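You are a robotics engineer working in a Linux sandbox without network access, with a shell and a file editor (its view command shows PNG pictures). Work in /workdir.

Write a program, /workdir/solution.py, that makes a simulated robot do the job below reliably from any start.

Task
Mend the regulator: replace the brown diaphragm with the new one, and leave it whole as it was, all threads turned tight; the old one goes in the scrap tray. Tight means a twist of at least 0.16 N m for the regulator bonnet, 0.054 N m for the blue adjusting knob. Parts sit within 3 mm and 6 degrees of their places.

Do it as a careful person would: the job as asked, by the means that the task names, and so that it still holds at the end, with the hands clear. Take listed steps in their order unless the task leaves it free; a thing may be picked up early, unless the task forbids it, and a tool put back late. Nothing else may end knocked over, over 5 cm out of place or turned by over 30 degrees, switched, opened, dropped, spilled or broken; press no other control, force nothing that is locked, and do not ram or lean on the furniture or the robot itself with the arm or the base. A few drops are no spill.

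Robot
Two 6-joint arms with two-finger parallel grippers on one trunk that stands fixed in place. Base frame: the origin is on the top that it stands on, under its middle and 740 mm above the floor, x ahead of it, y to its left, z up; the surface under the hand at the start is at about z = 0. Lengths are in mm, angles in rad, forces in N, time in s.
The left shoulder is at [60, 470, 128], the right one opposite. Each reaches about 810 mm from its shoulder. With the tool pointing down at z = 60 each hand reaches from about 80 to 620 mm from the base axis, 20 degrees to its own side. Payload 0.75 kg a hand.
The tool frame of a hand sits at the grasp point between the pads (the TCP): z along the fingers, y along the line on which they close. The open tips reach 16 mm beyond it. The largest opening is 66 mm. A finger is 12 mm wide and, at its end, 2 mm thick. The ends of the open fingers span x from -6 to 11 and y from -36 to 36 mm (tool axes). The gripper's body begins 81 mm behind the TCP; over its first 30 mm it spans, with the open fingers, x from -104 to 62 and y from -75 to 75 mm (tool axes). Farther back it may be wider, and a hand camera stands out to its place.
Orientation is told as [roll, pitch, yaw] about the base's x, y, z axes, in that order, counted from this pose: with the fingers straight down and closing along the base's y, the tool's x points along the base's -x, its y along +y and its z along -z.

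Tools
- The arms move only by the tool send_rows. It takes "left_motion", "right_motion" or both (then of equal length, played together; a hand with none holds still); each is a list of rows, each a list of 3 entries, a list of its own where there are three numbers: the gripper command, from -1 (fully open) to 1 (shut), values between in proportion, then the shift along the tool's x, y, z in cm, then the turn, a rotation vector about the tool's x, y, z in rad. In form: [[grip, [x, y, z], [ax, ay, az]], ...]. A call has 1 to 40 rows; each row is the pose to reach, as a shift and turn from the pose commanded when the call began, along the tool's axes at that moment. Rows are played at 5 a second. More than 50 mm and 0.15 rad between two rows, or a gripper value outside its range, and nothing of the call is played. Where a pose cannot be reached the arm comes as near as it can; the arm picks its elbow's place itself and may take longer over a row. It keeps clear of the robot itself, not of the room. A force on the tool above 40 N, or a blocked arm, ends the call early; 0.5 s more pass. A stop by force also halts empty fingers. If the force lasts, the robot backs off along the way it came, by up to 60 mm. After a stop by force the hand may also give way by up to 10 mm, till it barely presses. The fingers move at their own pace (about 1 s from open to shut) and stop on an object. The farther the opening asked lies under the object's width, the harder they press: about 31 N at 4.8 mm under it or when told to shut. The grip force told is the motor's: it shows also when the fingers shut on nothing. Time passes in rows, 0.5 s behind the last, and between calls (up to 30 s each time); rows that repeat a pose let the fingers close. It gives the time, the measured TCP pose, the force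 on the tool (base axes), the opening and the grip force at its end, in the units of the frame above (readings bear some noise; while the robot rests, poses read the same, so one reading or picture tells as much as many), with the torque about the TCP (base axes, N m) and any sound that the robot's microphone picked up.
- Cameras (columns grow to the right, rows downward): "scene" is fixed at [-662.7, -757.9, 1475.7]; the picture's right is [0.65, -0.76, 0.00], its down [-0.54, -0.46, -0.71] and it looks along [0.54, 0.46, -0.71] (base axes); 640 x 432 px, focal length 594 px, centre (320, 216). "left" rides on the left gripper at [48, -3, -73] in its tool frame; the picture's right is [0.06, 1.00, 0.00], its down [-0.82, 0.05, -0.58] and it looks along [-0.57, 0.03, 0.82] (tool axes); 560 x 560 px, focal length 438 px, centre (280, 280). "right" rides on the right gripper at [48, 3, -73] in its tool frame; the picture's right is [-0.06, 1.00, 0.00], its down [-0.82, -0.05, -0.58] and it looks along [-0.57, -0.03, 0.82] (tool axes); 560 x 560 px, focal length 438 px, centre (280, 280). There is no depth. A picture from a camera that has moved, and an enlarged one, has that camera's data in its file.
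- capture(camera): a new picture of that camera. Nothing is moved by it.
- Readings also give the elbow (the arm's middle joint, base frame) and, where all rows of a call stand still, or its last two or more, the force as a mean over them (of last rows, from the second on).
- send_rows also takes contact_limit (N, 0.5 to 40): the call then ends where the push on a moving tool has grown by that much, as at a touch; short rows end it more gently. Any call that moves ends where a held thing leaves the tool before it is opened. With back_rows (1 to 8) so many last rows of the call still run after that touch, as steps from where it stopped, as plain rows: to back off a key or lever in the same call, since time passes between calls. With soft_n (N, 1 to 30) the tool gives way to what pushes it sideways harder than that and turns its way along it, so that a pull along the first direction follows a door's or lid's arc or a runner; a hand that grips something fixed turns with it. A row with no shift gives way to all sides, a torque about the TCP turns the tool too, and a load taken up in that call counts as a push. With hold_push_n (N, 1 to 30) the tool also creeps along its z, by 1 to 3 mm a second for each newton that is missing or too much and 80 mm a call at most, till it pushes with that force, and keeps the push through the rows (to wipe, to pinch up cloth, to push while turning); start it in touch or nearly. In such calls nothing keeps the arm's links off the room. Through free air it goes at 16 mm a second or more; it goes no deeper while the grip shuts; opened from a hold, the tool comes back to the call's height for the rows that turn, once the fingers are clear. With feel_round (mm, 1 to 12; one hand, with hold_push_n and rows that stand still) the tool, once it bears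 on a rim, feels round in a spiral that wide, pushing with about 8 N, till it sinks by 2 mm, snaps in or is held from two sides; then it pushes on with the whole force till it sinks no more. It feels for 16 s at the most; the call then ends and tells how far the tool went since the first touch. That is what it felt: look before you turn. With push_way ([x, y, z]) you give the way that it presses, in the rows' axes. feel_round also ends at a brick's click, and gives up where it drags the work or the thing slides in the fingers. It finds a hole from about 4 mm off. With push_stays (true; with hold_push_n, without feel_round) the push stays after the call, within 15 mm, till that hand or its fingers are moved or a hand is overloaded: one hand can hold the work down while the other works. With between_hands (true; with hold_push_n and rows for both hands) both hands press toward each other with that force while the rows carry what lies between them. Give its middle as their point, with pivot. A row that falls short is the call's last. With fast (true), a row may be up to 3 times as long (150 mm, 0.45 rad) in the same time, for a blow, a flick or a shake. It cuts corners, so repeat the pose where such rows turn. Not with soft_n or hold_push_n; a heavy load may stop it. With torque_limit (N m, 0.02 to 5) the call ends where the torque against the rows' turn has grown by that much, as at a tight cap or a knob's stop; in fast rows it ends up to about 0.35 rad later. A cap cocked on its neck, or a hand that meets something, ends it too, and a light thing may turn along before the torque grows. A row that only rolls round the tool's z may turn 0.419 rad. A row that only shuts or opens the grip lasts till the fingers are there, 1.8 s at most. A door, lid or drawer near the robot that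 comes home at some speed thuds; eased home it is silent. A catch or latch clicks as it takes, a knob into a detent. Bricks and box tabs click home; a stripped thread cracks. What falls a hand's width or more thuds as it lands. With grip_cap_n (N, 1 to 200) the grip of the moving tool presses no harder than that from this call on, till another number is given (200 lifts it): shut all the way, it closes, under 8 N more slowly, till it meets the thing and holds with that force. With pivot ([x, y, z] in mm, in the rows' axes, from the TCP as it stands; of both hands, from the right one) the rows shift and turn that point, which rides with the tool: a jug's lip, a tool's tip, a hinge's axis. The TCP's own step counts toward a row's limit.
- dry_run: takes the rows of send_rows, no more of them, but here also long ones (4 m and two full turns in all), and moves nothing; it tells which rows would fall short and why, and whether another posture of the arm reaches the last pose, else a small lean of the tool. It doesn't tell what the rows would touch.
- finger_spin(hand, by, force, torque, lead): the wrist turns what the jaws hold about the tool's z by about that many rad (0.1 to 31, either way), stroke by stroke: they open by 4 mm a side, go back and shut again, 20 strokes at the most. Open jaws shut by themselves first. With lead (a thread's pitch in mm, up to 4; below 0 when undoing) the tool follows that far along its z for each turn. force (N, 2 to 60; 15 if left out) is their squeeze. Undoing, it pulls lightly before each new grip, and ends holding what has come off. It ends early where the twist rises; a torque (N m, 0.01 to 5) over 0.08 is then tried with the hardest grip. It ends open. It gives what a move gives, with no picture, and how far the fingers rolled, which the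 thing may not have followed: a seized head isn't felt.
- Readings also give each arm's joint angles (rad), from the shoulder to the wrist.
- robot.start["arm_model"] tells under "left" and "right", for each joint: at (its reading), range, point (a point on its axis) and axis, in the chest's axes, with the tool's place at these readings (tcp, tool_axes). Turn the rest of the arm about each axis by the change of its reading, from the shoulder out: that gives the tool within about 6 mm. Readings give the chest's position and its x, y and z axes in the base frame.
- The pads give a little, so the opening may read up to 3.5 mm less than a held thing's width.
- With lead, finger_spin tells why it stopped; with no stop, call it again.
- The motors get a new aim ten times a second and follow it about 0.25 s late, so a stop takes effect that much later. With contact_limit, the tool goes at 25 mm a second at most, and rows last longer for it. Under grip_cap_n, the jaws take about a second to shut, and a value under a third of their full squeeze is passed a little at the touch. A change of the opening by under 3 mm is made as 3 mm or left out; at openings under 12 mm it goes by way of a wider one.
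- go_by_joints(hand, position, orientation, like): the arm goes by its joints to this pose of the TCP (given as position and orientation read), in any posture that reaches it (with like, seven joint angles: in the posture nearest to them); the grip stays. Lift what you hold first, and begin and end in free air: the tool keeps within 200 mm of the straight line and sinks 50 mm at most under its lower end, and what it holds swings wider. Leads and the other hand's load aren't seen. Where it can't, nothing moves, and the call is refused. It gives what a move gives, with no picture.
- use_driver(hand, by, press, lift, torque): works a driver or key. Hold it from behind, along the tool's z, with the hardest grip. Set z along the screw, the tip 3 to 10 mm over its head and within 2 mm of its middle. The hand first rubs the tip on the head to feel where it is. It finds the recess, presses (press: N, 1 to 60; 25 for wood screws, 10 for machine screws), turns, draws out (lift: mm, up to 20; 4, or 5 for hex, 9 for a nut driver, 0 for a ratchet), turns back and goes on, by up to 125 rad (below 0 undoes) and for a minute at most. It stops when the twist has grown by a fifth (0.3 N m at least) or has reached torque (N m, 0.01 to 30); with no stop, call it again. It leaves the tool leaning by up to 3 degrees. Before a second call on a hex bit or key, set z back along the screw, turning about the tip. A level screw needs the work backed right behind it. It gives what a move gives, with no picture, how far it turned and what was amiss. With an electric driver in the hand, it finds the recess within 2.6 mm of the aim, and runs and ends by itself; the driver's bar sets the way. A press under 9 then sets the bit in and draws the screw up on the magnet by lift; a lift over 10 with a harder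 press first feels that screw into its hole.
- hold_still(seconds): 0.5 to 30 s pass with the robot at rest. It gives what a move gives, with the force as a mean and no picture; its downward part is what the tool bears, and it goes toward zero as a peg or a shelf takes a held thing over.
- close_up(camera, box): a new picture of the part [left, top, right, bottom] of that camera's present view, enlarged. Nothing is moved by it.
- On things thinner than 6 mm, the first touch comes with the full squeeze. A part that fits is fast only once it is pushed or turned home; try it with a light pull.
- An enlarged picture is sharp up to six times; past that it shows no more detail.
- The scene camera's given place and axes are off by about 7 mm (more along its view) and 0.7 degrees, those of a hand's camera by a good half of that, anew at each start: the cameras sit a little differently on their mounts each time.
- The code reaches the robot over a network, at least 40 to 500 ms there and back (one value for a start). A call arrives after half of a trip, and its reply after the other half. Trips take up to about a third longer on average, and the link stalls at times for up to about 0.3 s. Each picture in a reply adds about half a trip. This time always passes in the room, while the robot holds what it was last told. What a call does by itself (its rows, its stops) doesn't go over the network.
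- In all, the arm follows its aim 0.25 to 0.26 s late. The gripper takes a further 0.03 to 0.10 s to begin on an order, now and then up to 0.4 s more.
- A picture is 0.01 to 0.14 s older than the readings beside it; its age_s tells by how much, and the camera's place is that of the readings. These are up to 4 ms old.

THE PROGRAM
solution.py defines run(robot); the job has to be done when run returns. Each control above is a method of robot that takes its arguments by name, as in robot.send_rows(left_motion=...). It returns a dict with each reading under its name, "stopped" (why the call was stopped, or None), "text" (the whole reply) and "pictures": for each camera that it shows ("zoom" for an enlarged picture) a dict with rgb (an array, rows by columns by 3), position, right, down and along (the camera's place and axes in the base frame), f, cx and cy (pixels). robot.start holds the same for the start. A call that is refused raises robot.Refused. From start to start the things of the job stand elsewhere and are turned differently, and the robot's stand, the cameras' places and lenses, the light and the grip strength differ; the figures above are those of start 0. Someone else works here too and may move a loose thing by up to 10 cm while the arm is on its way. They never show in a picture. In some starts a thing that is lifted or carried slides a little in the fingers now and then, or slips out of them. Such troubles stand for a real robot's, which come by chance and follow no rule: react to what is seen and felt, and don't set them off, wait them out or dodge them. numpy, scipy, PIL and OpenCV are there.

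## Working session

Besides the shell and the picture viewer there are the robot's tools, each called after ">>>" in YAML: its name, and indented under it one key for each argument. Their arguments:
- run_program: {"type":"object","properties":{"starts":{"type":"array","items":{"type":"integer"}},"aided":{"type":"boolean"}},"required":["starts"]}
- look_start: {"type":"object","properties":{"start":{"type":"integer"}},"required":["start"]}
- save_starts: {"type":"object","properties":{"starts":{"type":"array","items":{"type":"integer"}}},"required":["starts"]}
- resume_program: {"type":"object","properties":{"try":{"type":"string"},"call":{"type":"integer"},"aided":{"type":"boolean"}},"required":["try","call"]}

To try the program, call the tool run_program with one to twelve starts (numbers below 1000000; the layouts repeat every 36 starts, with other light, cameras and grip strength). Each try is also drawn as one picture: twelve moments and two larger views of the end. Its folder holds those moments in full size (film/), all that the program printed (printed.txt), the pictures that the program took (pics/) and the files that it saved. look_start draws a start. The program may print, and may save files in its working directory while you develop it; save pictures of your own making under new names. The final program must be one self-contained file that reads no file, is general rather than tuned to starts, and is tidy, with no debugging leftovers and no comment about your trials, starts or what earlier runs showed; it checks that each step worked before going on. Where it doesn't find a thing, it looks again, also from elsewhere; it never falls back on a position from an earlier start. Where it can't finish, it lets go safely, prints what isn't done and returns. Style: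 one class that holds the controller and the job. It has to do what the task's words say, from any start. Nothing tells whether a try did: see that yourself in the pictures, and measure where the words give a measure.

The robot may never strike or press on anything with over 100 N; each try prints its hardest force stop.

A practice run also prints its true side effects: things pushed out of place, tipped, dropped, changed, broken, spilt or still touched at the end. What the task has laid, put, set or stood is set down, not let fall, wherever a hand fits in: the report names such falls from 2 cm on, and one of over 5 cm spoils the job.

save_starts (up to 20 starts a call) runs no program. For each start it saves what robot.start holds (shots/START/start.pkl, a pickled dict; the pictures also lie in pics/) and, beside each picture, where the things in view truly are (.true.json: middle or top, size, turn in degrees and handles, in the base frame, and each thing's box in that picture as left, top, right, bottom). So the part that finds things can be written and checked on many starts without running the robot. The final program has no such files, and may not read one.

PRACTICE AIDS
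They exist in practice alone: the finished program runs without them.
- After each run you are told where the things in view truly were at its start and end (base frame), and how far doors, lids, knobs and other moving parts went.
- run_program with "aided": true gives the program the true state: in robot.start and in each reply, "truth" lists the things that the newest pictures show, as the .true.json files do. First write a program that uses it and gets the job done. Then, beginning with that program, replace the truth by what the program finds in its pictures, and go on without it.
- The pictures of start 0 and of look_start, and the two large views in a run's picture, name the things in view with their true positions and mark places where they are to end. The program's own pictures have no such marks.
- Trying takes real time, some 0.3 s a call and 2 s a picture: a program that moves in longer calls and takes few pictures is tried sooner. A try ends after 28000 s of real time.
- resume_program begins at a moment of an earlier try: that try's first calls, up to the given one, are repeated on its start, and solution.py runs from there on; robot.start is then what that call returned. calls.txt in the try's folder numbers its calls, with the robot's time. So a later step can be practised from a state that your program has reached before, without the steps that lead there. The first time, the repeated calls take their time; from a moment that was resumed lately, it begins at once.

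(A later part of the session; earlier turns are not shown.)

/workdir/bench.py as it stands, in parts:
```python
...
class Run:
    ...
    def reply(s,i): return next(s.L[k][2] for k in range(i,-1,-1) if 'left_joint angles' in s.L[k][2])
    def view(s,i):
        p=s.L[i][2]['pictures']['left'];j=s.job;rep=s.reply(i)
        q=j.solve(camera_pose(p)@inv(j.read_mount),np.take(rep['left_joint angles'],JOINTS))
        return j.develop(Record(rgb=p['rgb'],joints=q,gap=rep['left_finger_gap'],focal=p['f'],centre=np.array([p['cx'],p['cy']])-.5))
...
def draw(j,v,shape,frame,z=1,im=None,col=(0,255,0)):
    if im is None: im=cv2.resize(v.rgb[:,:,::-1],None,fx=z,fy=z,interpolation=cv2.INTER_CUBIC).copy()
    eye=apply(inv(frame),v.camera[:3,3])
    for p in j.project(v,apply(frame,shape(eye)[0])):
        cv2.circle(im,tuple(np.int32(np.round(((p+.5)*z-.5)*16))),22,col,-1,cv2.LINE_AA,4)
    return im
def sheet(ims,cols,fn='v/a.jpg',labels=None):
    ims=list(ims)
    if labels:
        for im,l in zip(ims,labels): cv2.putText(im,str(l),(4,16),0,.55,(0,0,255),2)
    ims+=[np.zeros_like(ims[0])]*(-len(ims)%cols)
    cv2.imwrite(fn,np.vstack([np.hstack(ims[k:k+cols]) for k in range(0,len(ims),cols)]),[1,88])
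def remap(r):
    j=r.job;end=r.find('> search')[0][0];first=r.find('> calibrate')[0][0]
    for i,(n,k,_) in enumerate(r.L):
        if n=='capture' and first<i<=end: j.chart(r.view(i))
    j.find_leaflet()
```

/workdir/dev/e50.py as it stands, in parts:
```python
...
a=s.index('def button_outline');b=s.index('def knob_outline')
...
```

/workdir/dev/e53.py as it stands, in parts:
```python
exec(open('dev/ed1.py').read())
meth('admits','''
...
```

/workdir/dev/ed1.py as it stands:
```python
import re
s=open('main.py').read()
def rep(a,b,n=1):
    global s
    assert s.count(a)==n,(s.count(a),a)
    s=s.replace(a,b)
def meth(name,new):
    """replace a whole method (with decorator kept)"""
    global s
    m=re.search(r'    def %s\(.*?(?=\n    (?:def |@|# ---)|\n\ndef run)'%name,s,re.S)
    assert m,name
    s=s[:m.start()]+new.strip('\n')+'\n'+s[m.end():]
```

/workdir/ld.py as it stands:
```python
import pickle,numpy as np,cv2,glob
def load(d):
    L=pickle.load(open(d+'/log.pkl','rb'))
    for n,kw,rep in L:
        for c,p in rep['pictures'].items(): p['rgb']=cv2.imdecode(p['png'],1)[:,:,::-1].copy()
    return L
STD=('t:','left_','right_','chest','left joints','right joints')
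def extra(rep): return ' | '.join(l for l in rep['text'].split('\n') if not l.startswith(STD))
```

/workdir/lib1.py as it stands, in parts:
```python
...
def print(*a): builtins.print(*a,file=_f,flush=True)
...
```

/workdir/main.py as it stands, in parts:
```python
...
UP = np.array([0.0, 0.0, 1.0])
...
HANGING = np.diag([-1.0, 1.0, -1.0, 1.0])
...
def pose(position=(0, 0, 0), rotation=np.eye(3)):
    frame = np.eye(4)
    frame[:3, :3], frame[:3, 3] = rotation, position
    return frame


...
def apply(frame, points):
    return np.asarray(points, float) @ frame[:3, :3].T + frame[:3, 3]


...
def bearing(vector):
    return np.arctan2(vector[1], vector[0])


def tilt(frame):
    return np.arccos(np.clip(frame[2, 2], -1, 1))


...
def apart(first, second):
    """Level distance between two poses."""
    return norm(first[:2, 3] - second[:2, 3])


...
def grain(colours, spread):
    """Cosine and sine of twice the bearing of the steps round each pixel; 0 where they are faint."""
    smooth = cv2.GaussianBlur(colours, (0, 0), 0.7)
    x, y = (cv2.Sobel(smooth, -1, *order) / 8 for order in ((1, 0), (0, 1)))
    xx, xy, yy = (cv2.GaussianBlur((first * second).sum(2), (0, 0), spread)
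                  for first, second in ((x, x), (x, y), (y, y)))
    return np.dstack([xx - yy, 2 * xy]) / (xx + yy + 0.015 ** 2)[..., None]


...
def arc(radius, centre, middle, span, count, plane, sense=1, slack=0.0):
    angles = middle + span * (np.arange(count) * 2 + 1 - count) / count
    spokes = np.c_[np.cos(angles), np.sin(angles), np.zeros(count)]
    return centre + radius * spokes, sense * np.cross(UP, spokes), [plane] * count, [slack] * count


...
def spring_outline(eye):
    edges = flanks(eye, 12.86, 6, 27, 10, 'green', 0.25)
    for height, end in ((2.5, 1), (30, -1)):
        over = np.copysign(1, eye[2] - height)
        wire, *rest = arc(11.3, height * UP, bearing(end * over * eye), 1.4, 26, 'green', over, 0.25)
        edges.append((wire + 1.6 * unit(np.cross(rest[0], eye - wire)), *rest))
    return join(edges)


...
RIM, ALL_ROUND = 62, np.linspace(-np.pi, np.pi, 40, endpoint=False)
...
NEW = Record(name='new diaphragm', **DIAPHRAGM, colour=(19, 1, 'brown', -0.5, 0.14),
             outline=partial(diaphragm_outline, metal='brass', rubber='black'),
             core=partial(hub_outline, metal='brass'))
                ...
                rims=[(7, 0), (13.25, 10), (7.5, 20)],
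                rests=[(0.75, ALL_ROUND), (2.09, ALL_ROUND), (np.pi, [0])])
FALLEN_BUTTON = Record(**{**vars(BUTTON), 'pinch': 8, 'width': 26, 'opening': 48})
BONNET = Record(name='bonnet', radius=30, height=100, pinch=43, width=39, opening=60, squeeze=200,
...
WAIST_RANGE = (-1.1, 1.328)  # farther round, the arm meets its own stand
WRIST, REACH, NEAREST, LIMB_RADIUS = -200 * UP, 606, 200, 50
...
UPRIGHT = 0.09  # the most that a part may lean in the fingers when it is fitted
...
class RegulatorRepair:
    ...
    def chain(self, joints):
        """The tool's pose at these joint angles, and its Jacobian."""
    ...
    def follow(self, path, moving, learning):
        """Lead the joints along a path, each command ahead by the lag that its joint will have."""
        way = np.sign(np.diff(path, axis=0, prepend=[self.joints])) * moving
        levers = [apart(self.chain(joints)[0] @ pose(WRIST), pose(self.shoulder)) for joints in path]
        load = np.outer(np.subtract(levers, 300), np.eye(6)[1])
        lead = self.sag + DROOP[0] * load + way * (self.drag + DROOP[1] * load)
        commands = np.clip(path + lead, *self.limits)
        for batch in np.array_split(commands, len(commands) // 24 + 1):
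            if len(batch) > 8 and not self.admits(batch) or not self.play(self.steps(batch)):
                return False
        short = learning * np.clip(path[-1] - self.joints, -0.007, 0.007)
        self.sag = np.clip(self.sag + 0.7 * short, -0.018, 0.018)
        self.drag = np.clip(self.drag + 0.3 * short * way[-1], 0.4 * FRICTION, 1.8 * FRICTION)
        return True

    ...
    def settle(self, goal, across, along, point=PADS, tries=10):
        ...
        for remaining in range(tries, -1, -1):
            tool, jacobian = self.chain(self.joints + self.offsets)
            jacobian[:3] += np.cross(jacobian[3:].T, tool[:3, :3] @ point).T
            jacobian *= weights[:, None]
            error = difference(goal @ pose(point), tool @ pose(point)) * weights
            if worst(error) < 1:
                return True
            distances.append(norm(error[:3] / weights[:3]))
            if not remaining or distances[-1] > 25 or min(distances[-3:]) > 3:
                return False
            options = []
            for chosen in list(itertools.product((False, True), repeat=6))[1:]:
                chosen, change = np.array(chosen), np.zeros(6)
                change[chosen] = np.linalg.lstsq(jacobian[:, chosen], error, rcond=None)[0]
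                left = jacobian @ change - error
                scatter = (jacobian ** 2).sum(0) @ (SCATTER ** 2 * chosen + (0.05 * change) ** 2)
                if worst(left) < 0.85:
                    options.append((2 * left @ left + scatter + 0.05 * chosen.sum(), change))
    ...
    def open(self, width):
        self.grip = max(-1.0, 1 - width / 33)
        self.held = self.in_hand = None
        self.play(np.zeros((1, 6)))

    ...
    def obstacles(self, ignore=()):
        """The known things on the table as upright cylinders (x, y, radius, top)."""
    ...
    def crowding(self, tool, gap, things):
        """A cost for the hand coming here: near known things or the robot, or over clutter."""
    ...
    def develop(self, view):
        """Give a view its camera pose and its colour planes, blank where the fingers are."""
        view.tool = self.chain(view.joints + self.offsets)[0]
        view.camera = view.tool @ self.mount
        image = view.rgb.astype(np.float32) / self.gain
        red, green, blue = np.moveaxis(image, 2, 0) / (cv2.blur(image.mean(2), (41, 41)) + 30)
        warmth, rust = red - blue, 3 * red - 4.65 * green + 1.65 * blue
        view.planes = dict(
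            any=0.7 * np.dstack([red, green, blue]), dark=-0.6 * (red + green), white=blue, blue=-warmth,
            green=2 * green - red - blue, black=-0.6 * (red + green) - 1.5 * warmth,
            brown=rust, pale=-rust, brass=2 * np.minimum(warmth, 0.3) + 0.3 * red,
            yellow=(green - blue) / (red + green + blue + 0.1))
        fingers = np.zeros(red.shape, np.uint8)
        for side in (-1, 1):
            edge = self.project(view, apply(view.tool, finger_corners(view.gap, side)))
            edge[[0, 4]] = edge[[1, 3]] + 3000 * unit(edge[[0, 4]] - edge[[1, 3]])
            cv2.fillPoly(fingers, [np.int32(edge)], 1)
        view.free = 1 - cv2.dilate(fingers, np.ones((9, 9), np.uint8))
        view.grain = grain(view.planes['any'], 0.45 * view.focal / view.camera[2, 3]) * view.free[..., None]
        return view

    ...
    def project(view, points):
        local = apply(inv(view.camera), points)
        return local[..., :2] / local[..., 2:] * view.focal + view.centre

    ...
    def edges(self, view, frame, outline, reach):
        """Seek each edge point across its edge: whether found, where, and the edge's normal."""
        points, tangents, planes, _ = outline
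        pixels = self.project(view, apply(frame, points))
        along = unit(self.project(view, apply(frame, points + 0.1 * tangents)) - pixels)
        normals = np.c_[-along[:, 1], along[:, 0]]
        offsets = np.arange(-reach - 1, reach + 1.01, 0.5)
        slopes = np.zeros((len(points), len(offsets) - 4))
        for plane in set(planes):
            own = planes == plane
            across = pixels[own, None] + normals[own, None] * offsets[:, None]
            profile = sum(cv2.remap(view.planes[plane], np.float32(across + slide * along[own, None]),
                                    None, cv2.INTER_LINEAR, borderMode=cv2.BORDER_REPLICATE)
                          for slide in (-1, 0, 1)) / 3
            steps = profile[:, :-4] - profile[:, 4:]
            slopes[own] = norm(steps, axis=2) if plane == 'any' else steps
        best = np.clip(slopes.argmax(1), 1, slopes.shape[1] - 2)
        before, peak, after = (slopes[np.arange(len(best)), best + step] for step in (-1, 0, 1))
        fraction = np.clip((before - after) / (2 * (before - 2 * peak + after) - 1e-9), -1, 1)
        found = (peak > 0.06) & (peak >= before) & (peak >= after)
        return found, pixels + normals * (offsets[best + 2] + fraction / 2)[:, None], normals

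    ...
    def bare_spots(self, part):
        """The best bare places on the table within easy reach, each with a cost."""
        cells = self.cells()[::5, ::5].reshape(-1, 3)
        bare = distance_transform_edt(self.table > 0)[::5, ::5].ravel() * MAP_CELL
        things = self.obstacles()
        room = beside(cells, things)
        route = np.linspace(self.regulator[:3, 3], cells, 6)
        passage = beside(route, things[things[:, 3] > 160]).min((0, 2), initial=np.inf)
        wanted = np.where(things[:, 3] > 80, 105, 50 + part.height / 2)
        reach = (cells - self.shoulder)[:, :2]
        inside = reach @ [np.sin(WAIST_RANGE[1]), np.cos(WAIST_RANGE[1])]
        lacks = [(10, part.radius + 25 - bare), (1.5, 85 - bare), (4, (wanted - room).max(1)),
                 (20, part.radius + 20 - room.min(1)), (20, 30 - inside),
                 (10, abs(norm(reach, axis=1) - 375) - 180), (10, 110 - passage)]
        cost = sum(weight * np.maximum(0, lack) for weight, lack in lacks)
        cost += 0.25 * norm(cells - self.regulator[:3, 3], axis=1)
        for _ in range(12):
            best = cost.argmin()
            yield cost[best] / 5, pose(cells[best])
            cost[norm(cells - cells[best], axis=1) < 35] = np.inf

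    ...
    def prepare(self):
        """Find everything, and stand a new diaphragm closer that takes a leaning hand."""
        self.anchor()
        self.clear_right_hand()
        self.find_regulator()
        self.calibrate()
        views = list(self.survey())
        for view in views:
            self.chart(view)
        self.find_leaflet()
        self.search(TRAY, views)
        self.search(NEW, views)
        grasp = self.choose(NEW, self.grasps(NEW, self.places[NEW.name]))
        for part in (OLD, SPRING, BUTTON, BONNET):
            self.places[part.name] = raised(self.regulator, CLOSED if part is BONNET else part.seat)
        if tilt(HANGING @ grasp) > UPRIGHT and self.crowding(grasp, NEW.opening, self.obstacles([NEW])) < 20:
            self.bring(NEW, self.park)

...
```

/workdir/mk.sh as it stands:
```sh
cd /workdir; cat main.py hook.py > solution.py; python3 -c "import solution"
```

```bash
cd /workdir && cat > dev/e54.py <<'EOF'
exec(open('dev/ed1.py').read())
rep("""            if not remaining or distances[-1] > 25 or min(distances[-3:]) > 3:
""","""            borne = self.reply['left_wrist_force'][2] > 15
            if borne or not remaining or distances[-1] > 25 or min(distances[-3:]) > 3:
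""")
rep("""        inside = reach @ [np.sin(WAIST_RANGE[1]), np.cos(WAIST_RANGE[1])]
""","""        left, right = (reach @ [np.sin(end), np.cos(end)] * np.sign(end) for end in WAIST_RANGE)
""")
rep("(20, 30 - inside),","(20, 12 - left), (20, 30 - right),")
rep('''"""Cosine and sine of twice the bearing of the steps round each pixel; 0 where they are faint."""''','''"""Cosine and sine of twice the bearing of the steps round each pixel; 0 where faint."""''')
rep("""        wire, *rest = arc(11.3, height * UP, bearing(end * over * eye), 1.4, 26, 'green', over, 0.25)
""","""        middle = bearing(end * over * eye)
        wire, *rest = arc(11.3, height * UP, middle, 1.4, 26, 'green', over, 0.25)
""")
rep("""        levers = [apart(self.chain(joints)[0] @ pose(WRIST), pose(self.shoulder)) for joints in path]
        load = np.outer(np.subtract(levers, 300), np.eye(6)[1])
""","""        wrists = np.array([apply(self.chain(joints)[0], WRIST) for joints in path])
        load = np.outer(norm((wrists - self.shoulder)[:, :2], axis=1) - 300, np.eye(6)[1])
""")
rep("""            any=0.7 * np.dstack([red, green, blue]), dark=-0.6 * (red + green), white=blue, blue=-warmth,
            green=2 * green - red - blue, black=-0.6 * (red + green) - 1.5 * warmth,
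""","""            any=0.7 * np.dstack([red, green, blue]), white=blue, dark=-0.6 * (red + green),
            black=-0.6 * (red + green) - 1.5 * warmth, blue=-warmth, green=2 * green - red - blue,
""")
rep("""        view.grain = grain(view.planes['any'], 0.45 * view.focal / view.camera[2, 3]) * view.free[..., None]
""","""        scale = view.focal / view.camera[2, 3]
        view.grain = grain(view.planes['any'], 0.45 * scale) * view.free[..., None]
""")
rep("""            profile = sum(cv2.remap(view.planes[plane], np.float32(across + slide * along[own, None]),
                                    None, cv2.INTER_LINEAR, borderMode=cv2.BORDER_REPLICATE)
                          for slide in (-1, 0, 1)) / 3
""","""            lines = (np.float32(across + slide * along[own, None]) for slide in (-1, 0, 1))
            profile = sum(cv2.remap(view.planes[plane], line, None, cv2.INTER_LINEAR,
                                    borderMode=cv2.BORDER_REPLICATE) for line in lines) / 3
""")
rep("""        if tilt(HANGING @ grasp) > UPRIGHT and self.crowding(grasp, NEW.opening, self.obstacles([NEW])) < 20:
""","""        roomy = self.crowding(grasp, NEW.opening, self.obstacles([NEW])) < 20
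        if tilt(HANGING @ grasp) > UPRIGHT and roomy:
""")
rep("""                rests=[(0.75, ALL_ROUND), (2.09, ALL_ROUND), (np.pi, [0])])
FALLEN_BUTTON""","""                rests=[(0.75, ALL_ROUND), (2.09, ALL_ROUND), (np.pi, [0])])
FALLEN_BUTTON""")
open('main.py','w').write(s)
EOF
python3 dev/e54.py && sh mk.sh && awk 'length>100{print FILENAME":"FNR": "$0}' main.py; grep -n "left, right = \|12 - left" -A1 main.py; python3 -c "
import numpy as np
for r in ([111,191],[123,288],[50,-300],[300,0]): print(r,[round(float(np.dot(r,[np.sin(e),np.cos(e)])*np.sign(e))) for e in (-1.1,1.328)])"
```

```text
1095:        left, right = (reach @ [np.sin(end), np.cos(end)] * np.sign(end) for end in WAIST_RANGE)
1096-        lacks = [(10, part.radius + 25 - bare), (1.5, 85 - bare), (4, (wanted - room).max(1)),
1097:                 (20, part.radius + 20 - room.min(1)), (20, 12 - left), (20, 30 - right),
1098-                 (10, abs(norm(reach, axis=1) - 375) - 180), (10, 110 - passage)]
[111, 191] [12, 154]
[123, 288] [-21, 189]
[50, -300] [181, -24]
[300, 0] [267, 291]
```

>>> run_program:
  starts: [85,86,87,88,89,90,91,92,93,94,95,74]
  aided: true

```text
start 85: the program ran to its end; ended at 838 s after 554 calls; force stops 0; side effects: none; picture: runs/050_start85/film.png
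truly, at the start (base frame, mm): new diaphragm middle [195.0, 81.0, 9.0], turned 139.0 degrees; regulator bonnet middle [300.0, 120.0, 84.0], turned -90.0 degrees; blue adjusting knob middle [300.0, 120.0, 129.0], turned -90.0 degrees; scrap tray top [222.0, -150.0, 4.0], turned -78.0 degrees; red hose middle [325.0, -487.0, 5.0]; red hose plug middle [418.0, -415.0, 9.0], turned -90.0 degrees; red hose plug middle [418.0, -560.0, 9.0], turned -90.0 degrees; blue hose plug middle [418.0, -355.0, 9.0], turned -90.0 degrees; work gloves middle [568.0, 526.0, 13.0], turned -170.0 degrees; leaflet middle [574.0, 34.0, 133.0], turned -100.0 degrees
truly, at the end (base frame, mm): regulator bonnet middle [300.0, 120.0, 84.0], turned 37.0 degrees; blue adjusting knob middle [300.0, 120.0, 129.0], turned 37.0 degrees; brown diaphragm middle [222.0, -151.0, 13.0], turned 177.0 degrees; scrap tray top [222.0, -150.0, 4.0], turned -78.0 degrees; red hose middle [325.0, -487.0, 5.0]; leaflet middle [574.0, 34.0, 133.0], turned -100.0 degrees; red hose plug middle [418.0, -415.0, 9.0], turned -90.0 degrees; red hose plug middle [418.0, -560.0, 9.0], turned -90.0 degrees; blue hose plug middle [418.0, -355.0, 9.0], turned -90.0 degrees; scrap tray middle [222.0, -150.0, 15.0], turned -78.0 degrees
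The regulator is mended.
calls 555 t 838.1 cpu 23

start 86: the program ran to its end; ended at 1044 s after 624 calls; force stops 0; side effects: none; picture: runs/050_start86/film.png
truly, at the start (base frame, mm): new diaphragm middle [300.0, 148.0, 9.0], turned 173.0 degrees; regulator bonnet middle [200.0, 120.0, 84.0], turned -90.0 degrees; blue adjusting knob middle [200.0, 120.0, 129.0], turned -90.0 degrees; scrap tray top [152.0, -120.0, 4.0], turned -24.0 degrees; red hose plug middle [318.0, -415.0, 9.0], turned -90.0 degrees; red hose plug middle [318.0, -560.0, 9.0], turned -90.0 degrees; red hose middle [225.0, -487.0, 5.0]; blue hose plug middle [318.0, -355.0, 9.0], turned -90.0 degrees; work gloves middle [468.0, 526.0, 13.0], turned -170.0 degrees; hose chart middle [580.0, -650.0, 148.0], turned -90.0 degrees; leaflet middle [460.0, 62.0, 133.0], turned -93.0 degrees
truly, at the end (base frame, mm): regulator bonnet middle [200.0, 120.0, 84.0], turned 55.0 degrees; blue adjusting knob middle [200.0, 120.0, 129.0], turned 55.0 degrees; brown diaphragm middle [151.0, -125.0, 13.0], turned 92.0 degrees; scrap tray top [152.0, -120.0, 4.0], turned -24.0 degrees; leaflet middle [460.0, 62.0, 133.0], turned -93.0 degrees; red hose plug middle [318.0, -415.0, 9.0], turned -90.0 degrees; red hose plug middle [318.0, -560.0, 9.0], turned -90.0 degrees; red hose middle [225.0, -487.0, 5.0]; blue hose plug middle [318.0, -355.0, 9.0], turned -90.0 degrees; scrap tray middle [152.0, -120.0, 15.0], turned -24.0 degrees; hose chart middle [580.0, -650.0, 148.0], turned -90.0 degrees
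The regulator is mended.
calls 625 t 1043.8 cpu 26

start 87: the program ran to its end; ended at 1130 s after 649 calls; force stops 1, the hardest at 40 N; side effects: none; picture: runs/050_start87/film.png
truly, at the start (base frame, mm): new diaphragm middle [167.0, 30.0, 9.0], turned -90.0 degrees; regulator bonnet middle [250.0, 70.0, 84.0], turned -90.0 degrees; blue adjusting knob middle [250.0, 70.0, 129.0], turned -90.0 degrees; scrap tray top [187.0, -104.0, 4.0], turned -73.0 degrees; scrap tray middle [187.0, -104.0, 15.0], turned -73.0 degrees; leaflet middle [497.0, 76.0, 133.0], turned -105.0 degrees
truly, at the end (base frame, mm): regulator bonnet middle [250.0, 70.0, 84.0], turned 118.0 degrees; blue adjusting knob middle [250.0, 70.0, 129.0], turned 118.0 degrees; brown diaphragm middle [189.0, -110.0, 13.0], turned 77.0 degrees; scrap tray top [187.0, -104.0, 4.0], turned -73.0 degrees; red hose middle [275.0, -537.0, 5.0]; red hose plug middle [368.0, -465.0, 9.0], turned -90.0 degrees; blue hose plug middle [368.0, -405.0, 9.0], turned -90.0 degrees; leaflet middle [497.0, 76.0, 133.0], turned -105.0 degrees; scrap tray middle [187.0, -104.0, 15.0], turned -73.0 degrees; red hose plug middle [368.0, -610.0, 9.0], turned -90.0 degrees
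The regulator is mended.
calls 650 t 1130.1 cpu 27

start 88: the program ran to its end; ended at 954 s after 586 calls; force stops 0; side effects: none; picture: runs/050_start88/film.png
truly, at the start (base frame, mm): new diaphragm middle [117.0, -2.0, 9.0], turned -12.0 degrees; regulator bonnet middle [300.0, 120.0, 84.0], turned -90.0 degrees; blue adjusting knob middle [300.0, 120.0, 129.0], turned -90.0 degrees; scrap tray top [363.0, -61.0, 4.0], turned -122.0 degrees; red hose middle [325.0, -487.0, 5.0]; red hose plug middle [418.0, -415.0, 9.0], turned -90.0 degrees; red hose plug middle [418.0, -560.0, 9.0], turned -90.0 degrees; blue hose plug middle [418.0, -355.0, 9.0], turned -90.0 degrees; leaflet middle [611.0, 139.0, 133.0], turned -86.0 degrees; work gloves middle [568.0, 526.0, 13.0], turned -170.0 degrees; scrap tray middle [363.0, -61.0, 15.0], turned -122.0 degrees
truly, at the end (base frame, mm): regulator bonnet middle [300.0, 120.0, 84.0], turned -21.0 degrees; blue adjusting knob middle [300.0, 120.0, 129.0], turned -21.0 degrees; brown diaphragm middle [367.0, -64.0, 13.0], turned 164.0 degrees; scrap tray top [363.0, -61.0, 4.0], turned -122.0 degrees; scrap tray middle [363.0, -61.0, 15.0], turned -122.0 degrees; red hose middle [325.0, -487.0, 5.0]; red hose plug middle [418.0, -415.0, 9.0], turned -90.0 degrees; red hose plug middle [418.0, -560.0, 9.0], turned -90.0 degrees; leaflet middle [611.0, 139.0, 133.0], turned -86.0 degrees; blue hose plug middle [418.0, -355.0, 9.0], turned -90.0 degrees
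The regulator is mended.
calls 587 t 954.2 cpu 27

start 89: the program ran to its end; ended at 1219 s after 598 calls; force stops 0; side effects: none; picture: runs/050_start89/film.png
truly, at the start (base frame, mm): new diaphragm middle [15.0, 186.0, 9.0], turned 165.0 degrees; regulator bonnet middle [150.0, 320.0, 84.0], turned -90.0 degrees; blue adjusting knob middle [150.0, 320.0, 129.0], turned -90.0 degrees; scrap tray top [166.0, 94.0, 4.0], turned -166.0 degrees; leaflet middle [354.0, 363.0, 133.0], turned -88.0 degrees; hose chart middle [530.0, -450.0, 148.0], turned -90.0 degrees; red hose plug middle [268.0, -360.0, 9.0], turned -90.0 degrees; red hose middle [175.0, -287.0, 5.0]; red hose plug middle [268.0, -215.0, 9.0], turned -90.0 degrees; scrap tray middle [166.0, 94.0, 15.0], turned -166.0 degrees; blue hose plug middle [268.0, -155.0, 9.0], turned -90.0 degrees
truly, at the end (base frame, mm): regulator bonnet middle [150.0, 320.0, 84.0], turned -5.0 degrees; blue adjusting knob middle [150.0, 320.0, 129.0], turned -5.0 degrees; brown diaphragm middle [166.0, 92.0, 13.0], turned 64.0 degrees; scrap tray top [166.0, 94.0, 4.0], turned -166.0 degrees; leaflet middle [354.0, 363.0, 133.0], turned -88.0 degrees; hose chart middle [530.0, -450.0, 148.0], turned -90.0 degrees; red hose plug middle [268.0, -360.0, 9.0], turned -90.0 degrees; scrap tray middle [166.0, 94.0, 15.0], turned -166.0 degrees; red hose middle [175.0, -287.0, 5.0]; red hose plug middle [268.0, -215.0, 9.0], turned -90.0 degrees; blue hose plug middle [268.0, -155.0, 9.0], turned -90.0 degrees
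The regulator is mended.
calls 599 t 1218.7 cpu 27

start 90: the program ran to its end; ended at 1104 s after 716 calls; force stops 0; side effects: none; picture: runs/050_start90/film.png
truly, at the start (base frame, mm): new diaphragm middle [108.0, 51.0, 9.0], turned -29.0 degrees; regulator bonnet middle [150.0, 320.0, 84.0], turned -90.0 degrees; blue adjusting knob middle [150.0, 320.0, 129.0], turned -90.0 degrees; leaflet middle [419.0, 334.0, 133.0], turned -89.0 degrees; hose chart middle [530.0, -450.0, 148.0], turned -90.0 degrees; red hose plug middle [268.0, -360.0, 9.0], turned -90.0 degrees; red hose middle [175.0, -287.0, 5.0]; red hose plug middle [268.0, -215.0, 9.0], turned -90.0 degrees; work gloves middle [418.0, 726.0, 13.0], turned -170.0 degrees; scrap tray middle [26.0, 231.0, 15.0], turned 68.0 degrees; blue hose plug middle [268.0, -155.0, 9.0], turned -90.0 degrees
truly, at the end (base frame, mm): regulator bonnet middle [150.0, 320.0, 84.0], turned -78.0 degrees; blue adjusting knob middle [150.0, 320.0, 129.0], turned -78.0 degrees; brown diaphragm middle [27.0, 229.0, 13.0], turned 67.0 degrees; scrap tray middle [26.0, 231.0, 15.0], turned 68.0 degrees; hose chart middle [530.0, -450.0, 148.0], turned -90.0 degrees; leaflet middle [419.0, 334.0, 133.0], turned -89.0 degrees; red hose plug middle [268.0, -360.0, 9.0], turned -90.0 degrees; red hose middle [175.0, -287.0, 5.0]; red hose plug middle [268.0, -215.0, 9.0], turned -90.0 degrees; blue hose plug middle [268.0, -155.0, 9.0], turned -90.0 degrees
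The regulator is mended.
calls 717 t 1104.1 cpu 47

start 91: the program ran to its end; ended at 321 s after 179 calls; force stops 0; side effects: none; picture: runs/050_start91/film.png
truly, at the start (base frame, mm): new diaphragm middle [298.0, 100.0, 9.0], turned 139.0 degrees; regulator bonnet middle [300.0, 270.0, 84.0], turned -90.0 degrees; blue adjusting knob middle [300.0, 270.0, 129.0], turned -90.0 degrees; scrap tray top [292.0, -27.0, 4.0], turned -90.0 degrees; red hose plug middle [418.0, -410.0, 9.0], turned -90.0 degrees; red hose middle [325.0, -337.0, 5.0]; red hose plug middle [418.0, -265.0, 9.0], turned -90.0 degrees; work gloves middle [568.0, 676.0, 13.0], turned -170.0 degrees; leaflet middle [556.0, 197.0, 133.0], turned -109.0 degrees; blue hose plug middle [418.0, -205.0, 9.0], turned -90.0 degrees; hose chart middle [680.0, -500.0, 148.0], turned -90.0 degrees
truly, at the end (base frame, mm): new diaphragm middle [298.0, 100.0, 9.0], turned 139.0 degrees; regulator bonnet middle [300.0, 270.0, 84.0], turned -90.0 degrees; blue adjusting knob middle [300.0, 270.0, 129.0], turned -90.0 degrees; scrap tray top [292.0, -27.0, 4.0], turned -90.0 degrees; red hose plug middle [418.0, -410.0, 9.0], turned -90.0 degrees; red hose middle [325.0, -337.0, 5.0]; red hose plug middle [418.0, -265.0, 9.0], turned -90.0 degrees; blue hose plug middle [418.0, -205.0, 9.0], turned -90.0 degrees; hose chart middle [680.0, -500.0, 148.0], turned -90.0 degrees
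Stopped: the new diaphragm was not found. Not done: find the regulator, the new diaphragm and the tray; back off the knob; take off the bonnet; take off the spring button; take out the spring; scrap the brown diaphragm; fit the new diaphragm; put back the spring; put back the spring button; put back and tighten the bonnet; tighten the knob.
calls 180 t 321.1 cpu 21

start 92: the program ran to its end; ended at 1012 s after 618 calls; force stops 0; side effects: none; picture: runs/050_start92/film.png
truly, at the start (base frame, mm): new diaphragm middle [155.0, -24.0, 9.0], turned -69.0 degrees; regulator bonnet middle [300.0, 120.0, 84.0], turned -90.0 degrees; blue adjusting knob middle [300.0, 120.0, 129.0], turned -90.0 degrees; scrap tray top [272.0, -88.0, 4.0], turned -115.0 degrees; scrap tray middle [272.0, -88.0, 15.0], turned -115.0 degrees; leaflet middle [574.0, 19.0, 133.0], turned -93.0 degrees; work gloves middle [568.0, 526.0, 13.0], turned -170.0 degrees; blue hose plug middle [418.0, -355.0, 9.0], turned -90.0 degrees
truly, at the end (base frame, mm): regulator bonnet middle [300.0, 120.0, 84.0], turned -34.0 degrees; blue adjusting knob middle [300.0, 120.0, 129.0], turned -34.0 degrees; brown diaphragm middle [275.0, -91.0, 13.0], turned -173.0 degrees; scrap tray top [272.0, -89.0, 4.0], turned -115.0 degrees; red hose middle [325.0, -487.0, 5.0]; red hose plug middle [418.0, -415.0, 9.0], turned -90.0 degrees; red hose plug middle [418.0, -560.0, 9.0], turned -90.0 degrees; blue hose plug middle [418.0, -355.0, 9.0], turned -90.0 degrees; scrap tray middle [272.0, -89.0, 15.0], turned -115.0 degrees; leaflet middle [574.0, 19.0, 133.0], turned -93.0 degrees
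The regulator is mended.
calls 619 t 1012.2 cpu 27

start 93: the program ran to its end; ended at 943 s after 584 calls; force stops 0; side effects: none; picture: runs/050_start93/film.png
truly, at the start (base frame, mm): new diaphragm middle [278.0, 22.0, 9.0], turned 161.0 degrees; regulator bonnet middle [300.0, 220.0, 84.0], turned -90.0 degrees; blue adjusting knob middle [300.0, 220.0, 129.0], turned -90.0 degrees; scrap tray top [386.0, -53.0, 4.0], turned -96.0 degrees; red hose middle [325.0, -387.0, 5.0]; red hose plug middle [418.0, -460.0, 9.0], turned -90.0 degrees; red hose plug middle [418.0, -315.0, 9.0], turned -90.0 degrees; blue hose plug middle [418.0, -255.0, 9.0], turned -90.0 degrees; leaflet middle [612.0, 172.0, 133.0], turned -92.0 degrees; hose chart middle [680.0, -550.0, 148.0], turned -90.0 degrees
truly, at the end (base frame, mm): regulator bonnet middle [300.0, 220.0, 84.0], turned 26.0 degrees; blue adjusting knob middle [300.0, 220.0, 129.0], turned 26.0 degrees; brown diaphragm middle [385.0, -51.0, 13.0], turned -149.0 degrees; scrap tray top [386.0, -53.0, 4.0], turned -96.0 degrees; red hose middle [325.0, -387.0, 5.0]; red hose plug middle [418.0, -460.0, 9.0], turned -90.0 degrees; leaflet middle [612.0, 172.0, 133.0], turned -92.0 degrees; red hose plug middle [418.0, -315.0, 9.0], turned -90.0 degrees; scrap tray middle [386.0, -53.0, 15.0], turned -96.0 degrees; blue hose plug middle [418.0, -255.0, 9.0], turned -90.0 degrees; hose chart middle [680.0, -550.0, 148.0], turned -90.0 degrees
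The regulator is mended.
calls 585 t 943.3 cpu 27

start 94: the program ran to its end; ended at 864 s after 576 calls; force stops 0; side effects: none; picture: runs/050_start94/film.png
truly, at the start (base frame, mm): new diaphragm middle [284.0, -6.0, 9.0], turned -46.0 degrees; regulator bonnet middle [250.0, 170.0, 84.0], turned -90.0 degrees; blue adjusting knob middle [250.0, 170.0, 129.0], turned -90.0 degrees; scrap tray top [219.0, -134.0, 4.0], turned -110.0 degrees; red hose middle [275.0, -437.0, 5.0]; red hose plug middle [368.0, -510.0, 9.0], turned -90.0 degrees; red hose plug middle [368.0, -365.0, 9.0], turned -90.0 degrees; leaflet middle [570.0, 202.0, 133.0], turned -93.0 degrees; blue hose plug middle [368.0, -305.0, 9.0], turned -90.0 degrees; hose chart middle [630.0, -600.0, 148.0], turned -90.0 degrees
truly, at the end (base frame, mm): regulator bonnet middle [250.0, 170.0, 84.0], turned 11.0 degrees; blue adjusting knob middle [250.0, 170.0, 129.0], turned 11.0 degrees; brown diaphragm middle [218.0, -140.0, 13.0], turned 177.0 degrees; scrap tray top [219.0, -134.0, 4.0], turned -110.0 degrees; red hose middle [275.0, -437.0, 5.0]; red hose plug middle [368.0, -510.0, 9.0], turned -90.0 degrees; red hose plug middle [368.0, -365.0, 9.0], turned -90.0 degrees; blue hose plug middle [368.0, -305.0, 9.0], turned -90.0 degrees; leaflet middle [570.0, 202.0, 133.0], turned -93.0 degrees; scrap tray middle [219.0, -134.0, 15.0], turned -110.0 degrees; hose chart middle [630.0, -600.0, 148.0], turned -90.0 degrees
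The regulator is mended.
calls 577 t 864.3 cpu 29

start 95: the program ran to its end; ended at 989 s after 534 calls; force stops 0; side effects: none; picture: runs/050_start95/film.png
truly, at the start (base frame, mm): new diaphragm middle [280.0, -84.0, 9.0], turned 82.0 degrees; regulator bonnet middle [250.0, 220.0, 84.0], turned -90.0 degrees; blue adjusting knob middle [250.0, 220.0, 129.0], turned -90.0 degrees; scrap tray top [306.0, 62.0, 4.0], turned -148.0 degrees; leaflet middle [567.0, 263.0, 133.0], turned -93.0 degrees; red hose plug middle [368.0, -460.0, 9.0], turned -90.0 degrees; red hose middle [275.0, -387.0, 5.0]; red hose plug middle [368.0, -315.0, 9.0], turned -90.0 degrees; blue hose plug middle [368.0, -255.0, 9.0], turned -90.0 degrees; work gloves middle [518.0, 626.0, 13.0], turned -170.0 degrees; hose chart middle [630.0, -550.0, 148.0], turned -90.0 degrees; scrap tray middle [306.0, 62.0, 15.0], turned -148.0 degrees
truly, at the end (base frame, mm): regulator bonnet middle [250.0, 220.0, 84.0], turned -8.0 degrees; blue adjusting knob middle [250.0, 220.0, 129.0], turned -5.0 degrees; brown diaphragm middle [310.0, 62.0, 13.0], turned 166.0 degrees; scrap tray top [306.0, 62.0, 4.0], turned -148.0 degrees; scrap tray middle [306.0, 62.0, 15.0], turned -148.0 degrees; red hose plug middle [368.0, -460.0, 9.0], turned -90.0 degrees; red hose middle [275.0, -387.0, 5.0]; leaflet middle [567.0, 263.0, 133.0], turned -93.0 degrees; red hose plug middle [368.0, -315.0, 9.0], turned -90.0 degrees; blue hose plug middle [368.0, -255.0, 9.0], turned -90.0 degrees; hose chart middle [630.0, -550.0, 148.0], turned -90.0 degrees
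The regulator is mended.
calls 535 t 988.8 cpu 26

start 74: the program did not end by itself; ended at 204 s after 126 calls; force stops 0; side effects: reg diaphragm is still touched; picture: runs/050_start74/film.png
truly, at the start (base frame, mm): new diaphragm middle [36.0, 145.0, 9.0], turned -128.0 degrees; regulator bonnet middle [150.0, 320.0, 84.0], turned -90.0 degrees; blue adjusting knob middle [150.0, 320.0, 129.0], turned -90.0 degrees; scrap tray top [272.0, 44.0, 4.0], turned -80.0 degrees; leaflet middle [384.0, 376.0, 133.0], turned -77.0 degrees; hose chart middle [530.0, -450.0, 148.0], turned -90.0 degrees; red hose plug middle [268.0, -360.0, 9.0], turned -90.0 degrees; red hose middle [175.0, -287.0, 5.0]; red hose plug middle [268.0, -215.0, 9.0], turned -90.0 degrees; blue hose plug middle [268.0, -155.0, 9.0], turned -90.0 degrees; scrap tray middle [272.0, 44.0, 15.0], turned -80.0 degrees
truly, at the end (base frame, mm): new diaphragm middle [36.0, 146.0, 22.0], turned -128.0 degrees; regulator bonnet middle [150.0, 320.0, 84.0], turned -90.0 degrees; blue adjusting knob middle [150.0, 320.0, 129.0], turned -90.0 degrees; scrap tray top [272.0, 44.0, 4.0], turned -80.0 degrees; scrap tray middle [272.0, 44.0, 15.0], turned -80.0 degrees; hose chart middle [530.0, -450.0, 148.0], turned -90.0 degrees; red hose plug middle [268.0, -360.0, 9.0], turned -90.0 degrees; blue hose plug middle [268.0, -155.0, 9.0], turned -90.0 degrees; red hose middle [175.0, -287.0, 5.0]; red hose plug middle [268.0, -215.0, 9.0], turned -90.0 degrees; leaflet middle [384.0, 376.0, 133.0], turned -77.0 degrees
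```

```bash
cd /workdir; ls runs/050_start74; tail -5 runs/050_start74/printed.txt | cut -c1-300; tail -4 runs/050_start74/calls.txt | cut -c1-200; tail -5 runs/050_start74/dbg.txt | sed 's/  */ /g' | cut -c1-160; ls -ld --time-style=full-iso runs/050*/calls.txt | awk '{print $7,$9}' | cut -c1-8,19- | tr '\n' ' '; echo; awk '/> search new/{on=1} on' runs/050_start91/dbg.txt | grep -E 'fit |detect' | sed -E 's/  */ /g; s/<lambd//; s/view new diaphragm//' | awk '/detect/ || $NF+0>0.45' | cut -c1-90 | head -40
```

```text
calls.txt
dbg.txt
film
film.png
pics
printed.txt
solution.py
123 202.8 s send_rows
124 202.9 s capture
125 204.4 s send_rows
126 204.4 s capture
 126 fit part fit(<[ 29.3 144.5 13.4] t0.6 y-164> 99 0.69)
 126 fit part fit(<[ 27.9 144.1 12.5] t0.8 y-164> 108 0.74)
 126 fit part fit(<[ 31.9 145. 16.6] t4.0 y-165> 57 0.41)
 126 inspect -> True in_hand [13.07 0.18 23.33] axis [-33.3 -0.1] place <[ 28.7 144.3 12.9] t0.4 y-164>
 126 > park new diaphragm t=204.4
00:00:00 runs/050_start74/calls.txt 00:00:00 runs/050_start85/calls.txt 00:00:00 runs/050_start86/calls.txt 00:00:00 runs/050_start87/calls.txt 00:00:00 runs/050_start88/calls.txt 00:00:00 runs/050_start89/calls.txt 00:00:00 runs/050_start90/calls.txt 00:00:00 runs/050_start91/calls.txt 00:00:00 runs/050_start92/calls.txt 00:00:00 runs/050_start93/calls.txt 00:00:00 runs/050_start94/calls.txt 00:00:00 runs/050_start95/calls.txt 
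 120 fit  fit(<[310.9 106.9 -0. ] t0.5 y-0> 84 0.81)
 120 detect  <[209.8 301.1 0. ] t0.0 y0> 220 -> <[310.9 106.9 -0. ] t0.5 y-0> 
 122 fit  fit(<[312.9 107.2 -0.6] t0.2 y0> 62 0.53)
 122 fit  fit(<[312.9 107.2 -0.6] t0.2 y0> 62 0.53)
 122 detect  <[310.9 106.9 -0. ] t0.5 y-0> 40 -> None 
 122 detect  <[159. 180.5 0. ] t0.0 y0> 220 -> None 
 122 detect  <[199.1 -7.6 0. ] t0.0 y0> 220 -> None 
 122 detect  <[ 303.1 -167.9 0. ] t0.0 y0> 220 -> None 
 122 detect  <[ 81.7 222.3 0. ] t0.0 y0> 220 -> None 
 122 fit  fit(<[312. 107.4 0.5] t1.9 y-0> 53 0.79)
 122 detect  <[289.1 263.6 0. ] t0.0 y0> 220 -> <[312. 107.4 0.5] t1.9 y-0> 
 124 fit  fit(<[312.9 107.4 -0.5] t0.7 y-0> 59 0.51)
 124 fit  fit(<[313. 107.4 -0.8] t0.6 y0> 60 0.52)
 124 detect  <[312. 107.4 0.5] t1.9 y-0> 40 -> None 
 124 fit  fit(<[312.9 107.6 0.3] t0.5 y-0> 111 0.96)
 124 detect  <[289.4 56.9 0. ] t0.0 y0> 220 -> <[312.9 107.6 0.3] t0.5 y-0> 
 126 fit  fit(<[312.8 107.1 -0.4] t0.0 y-0> 59 0.51)
 126 fit  fit(<[312.8 107.1 -0.6] t0.2 y0> 59 0.51)
 126 detect  <[312.9 107.6 0.3] t0.5 y-0> 40 -> None 
 126 fit  fit(<[312.6 107.4 -0.7] t0.8 y-0> 92 0.79)
 126 detect  <[399.9 166.6 0. ] t0.0 y0> 220 -> <[312.6 107.4 -0.7] t0.8 y-0> 
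 128 fit  fit(<[313.2 107.3 -1.1] t0.8 y-0> 59 0.51)
 128 fit  fit(<[313. 107.4 -0.6] t0.9 y-0> 58 0.50)
 128 detect  <[312.6 107.4 -0.7] t0.8 y-0> 40 -> None 
 128 detect  <[299.4 446.5 0. ] t0.0 y0> 220 -> None 
 128 detect  <[273.4 668.9 0. ] t0.0 y0> 220 -> None 
 133 fit  fit(<[311.1 106.3 -0.1] t0.8 y-0> 82 0.79)
 133 detect  <[206.5 300.6 0. ] t0.0 y0> 220 -> <[311.1 106.3 -0.1] t0.8 y-0> 
 138 fit  fit(<[312.9 107.4 -0.6] t0.5 y0> 63 0.54)
 138 fit  fit(<[312.9 107.4 -0.7] t0.3 y0> 63 0.54)
 138 detect  <[311.1 106.3 -0.1] t0.8 y-0> 40 -> None 
 141 detect  <[158.1 180.6 -0. ] t0.0 y0> 220 -> None 
 144 detect  <[199.3 -8.5 0. ] t0.0 y0> 220 -> None 
 147 detect  <[ 303.5 -168.5 0. ] t0.0 y0> 220 -> None 
 152 detect  <[ 82.2 223.4 0. ] t0.0 y0> 220 -> None 
 157 fit  fit(<[312.3 106.9 0.3] t2.0 y-0> 54 0.82)
 157 detect  <[288.9 263.6 0. ] t0.0 y0> 220 -> <[312.3 106.9 0.3] t2.0 y-0> 
 160 fit  fit(<[313.1 107.4 -0.8] t0.5 y-0> 59 0.51)
 160 fit  fit(<[313.1 107.4 -0.7] t0.3 y0> 59 0.51)
 160 detect  <[312.3 106.9 0.3] t2.0 y-0> 40 -> None 
```

```bash
cd /workdir && ls -l --time-style=full-iso runs/050*/dbg.txt | awk '{print $7,$9}' | cut -c1-8,19- | tr '\n' ' '; free -m | head -2; dmesg 2>/dev/null | tail -2; python3 - <<'EOF'
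from bench import *
r=Run('050_start91');j=r.job;ims=[]
for i in (122,126,138):
    v=r.view(i);P=pose([312.8,107.3,-0.3]);z=5
    im=draw(j,v,NEW.outline,P,z);x,y=np.int32(j.project(v,P[:3,3])*z)
    raw=cv2.resize(v.rgb[:,:,::-1],None,fx=z,fy=z,interpolation=cv2.INTER_CUBIC)
    ims+=[a[y-210:y+210,x-210:x+210].copy() for a in ((raw,im) if i==122 else (raw,))]
sheet(ims,4)
EOF
```

```text
23:01:17 runs/050_start74/dbg.txt 23:15:30 runs/050_start85/dbg.txt 23:19:46 runs/050_start86/dbg.txt 23:20:44 runs/050_start87/dbg.txt 23:16:46 runs/050_start88/dbg.txt 23:21:02 runs/050_start89/dbg.txt 23:20:27 runs/050_start90/dbg.txt 23:03:56 runs/050_start91/dbg.txt 23:18:27 runs/050_start92/dbg.txt 23:16:27 runs/050_start93/dbg.txt 23:16:44 runs/050_start94/dbg.txt 23:17:36 runs/050_start95/dbg.txt                total        used        free      shared  buff/cache   available
Mem:            3984         343        3358          13         512        3641
```

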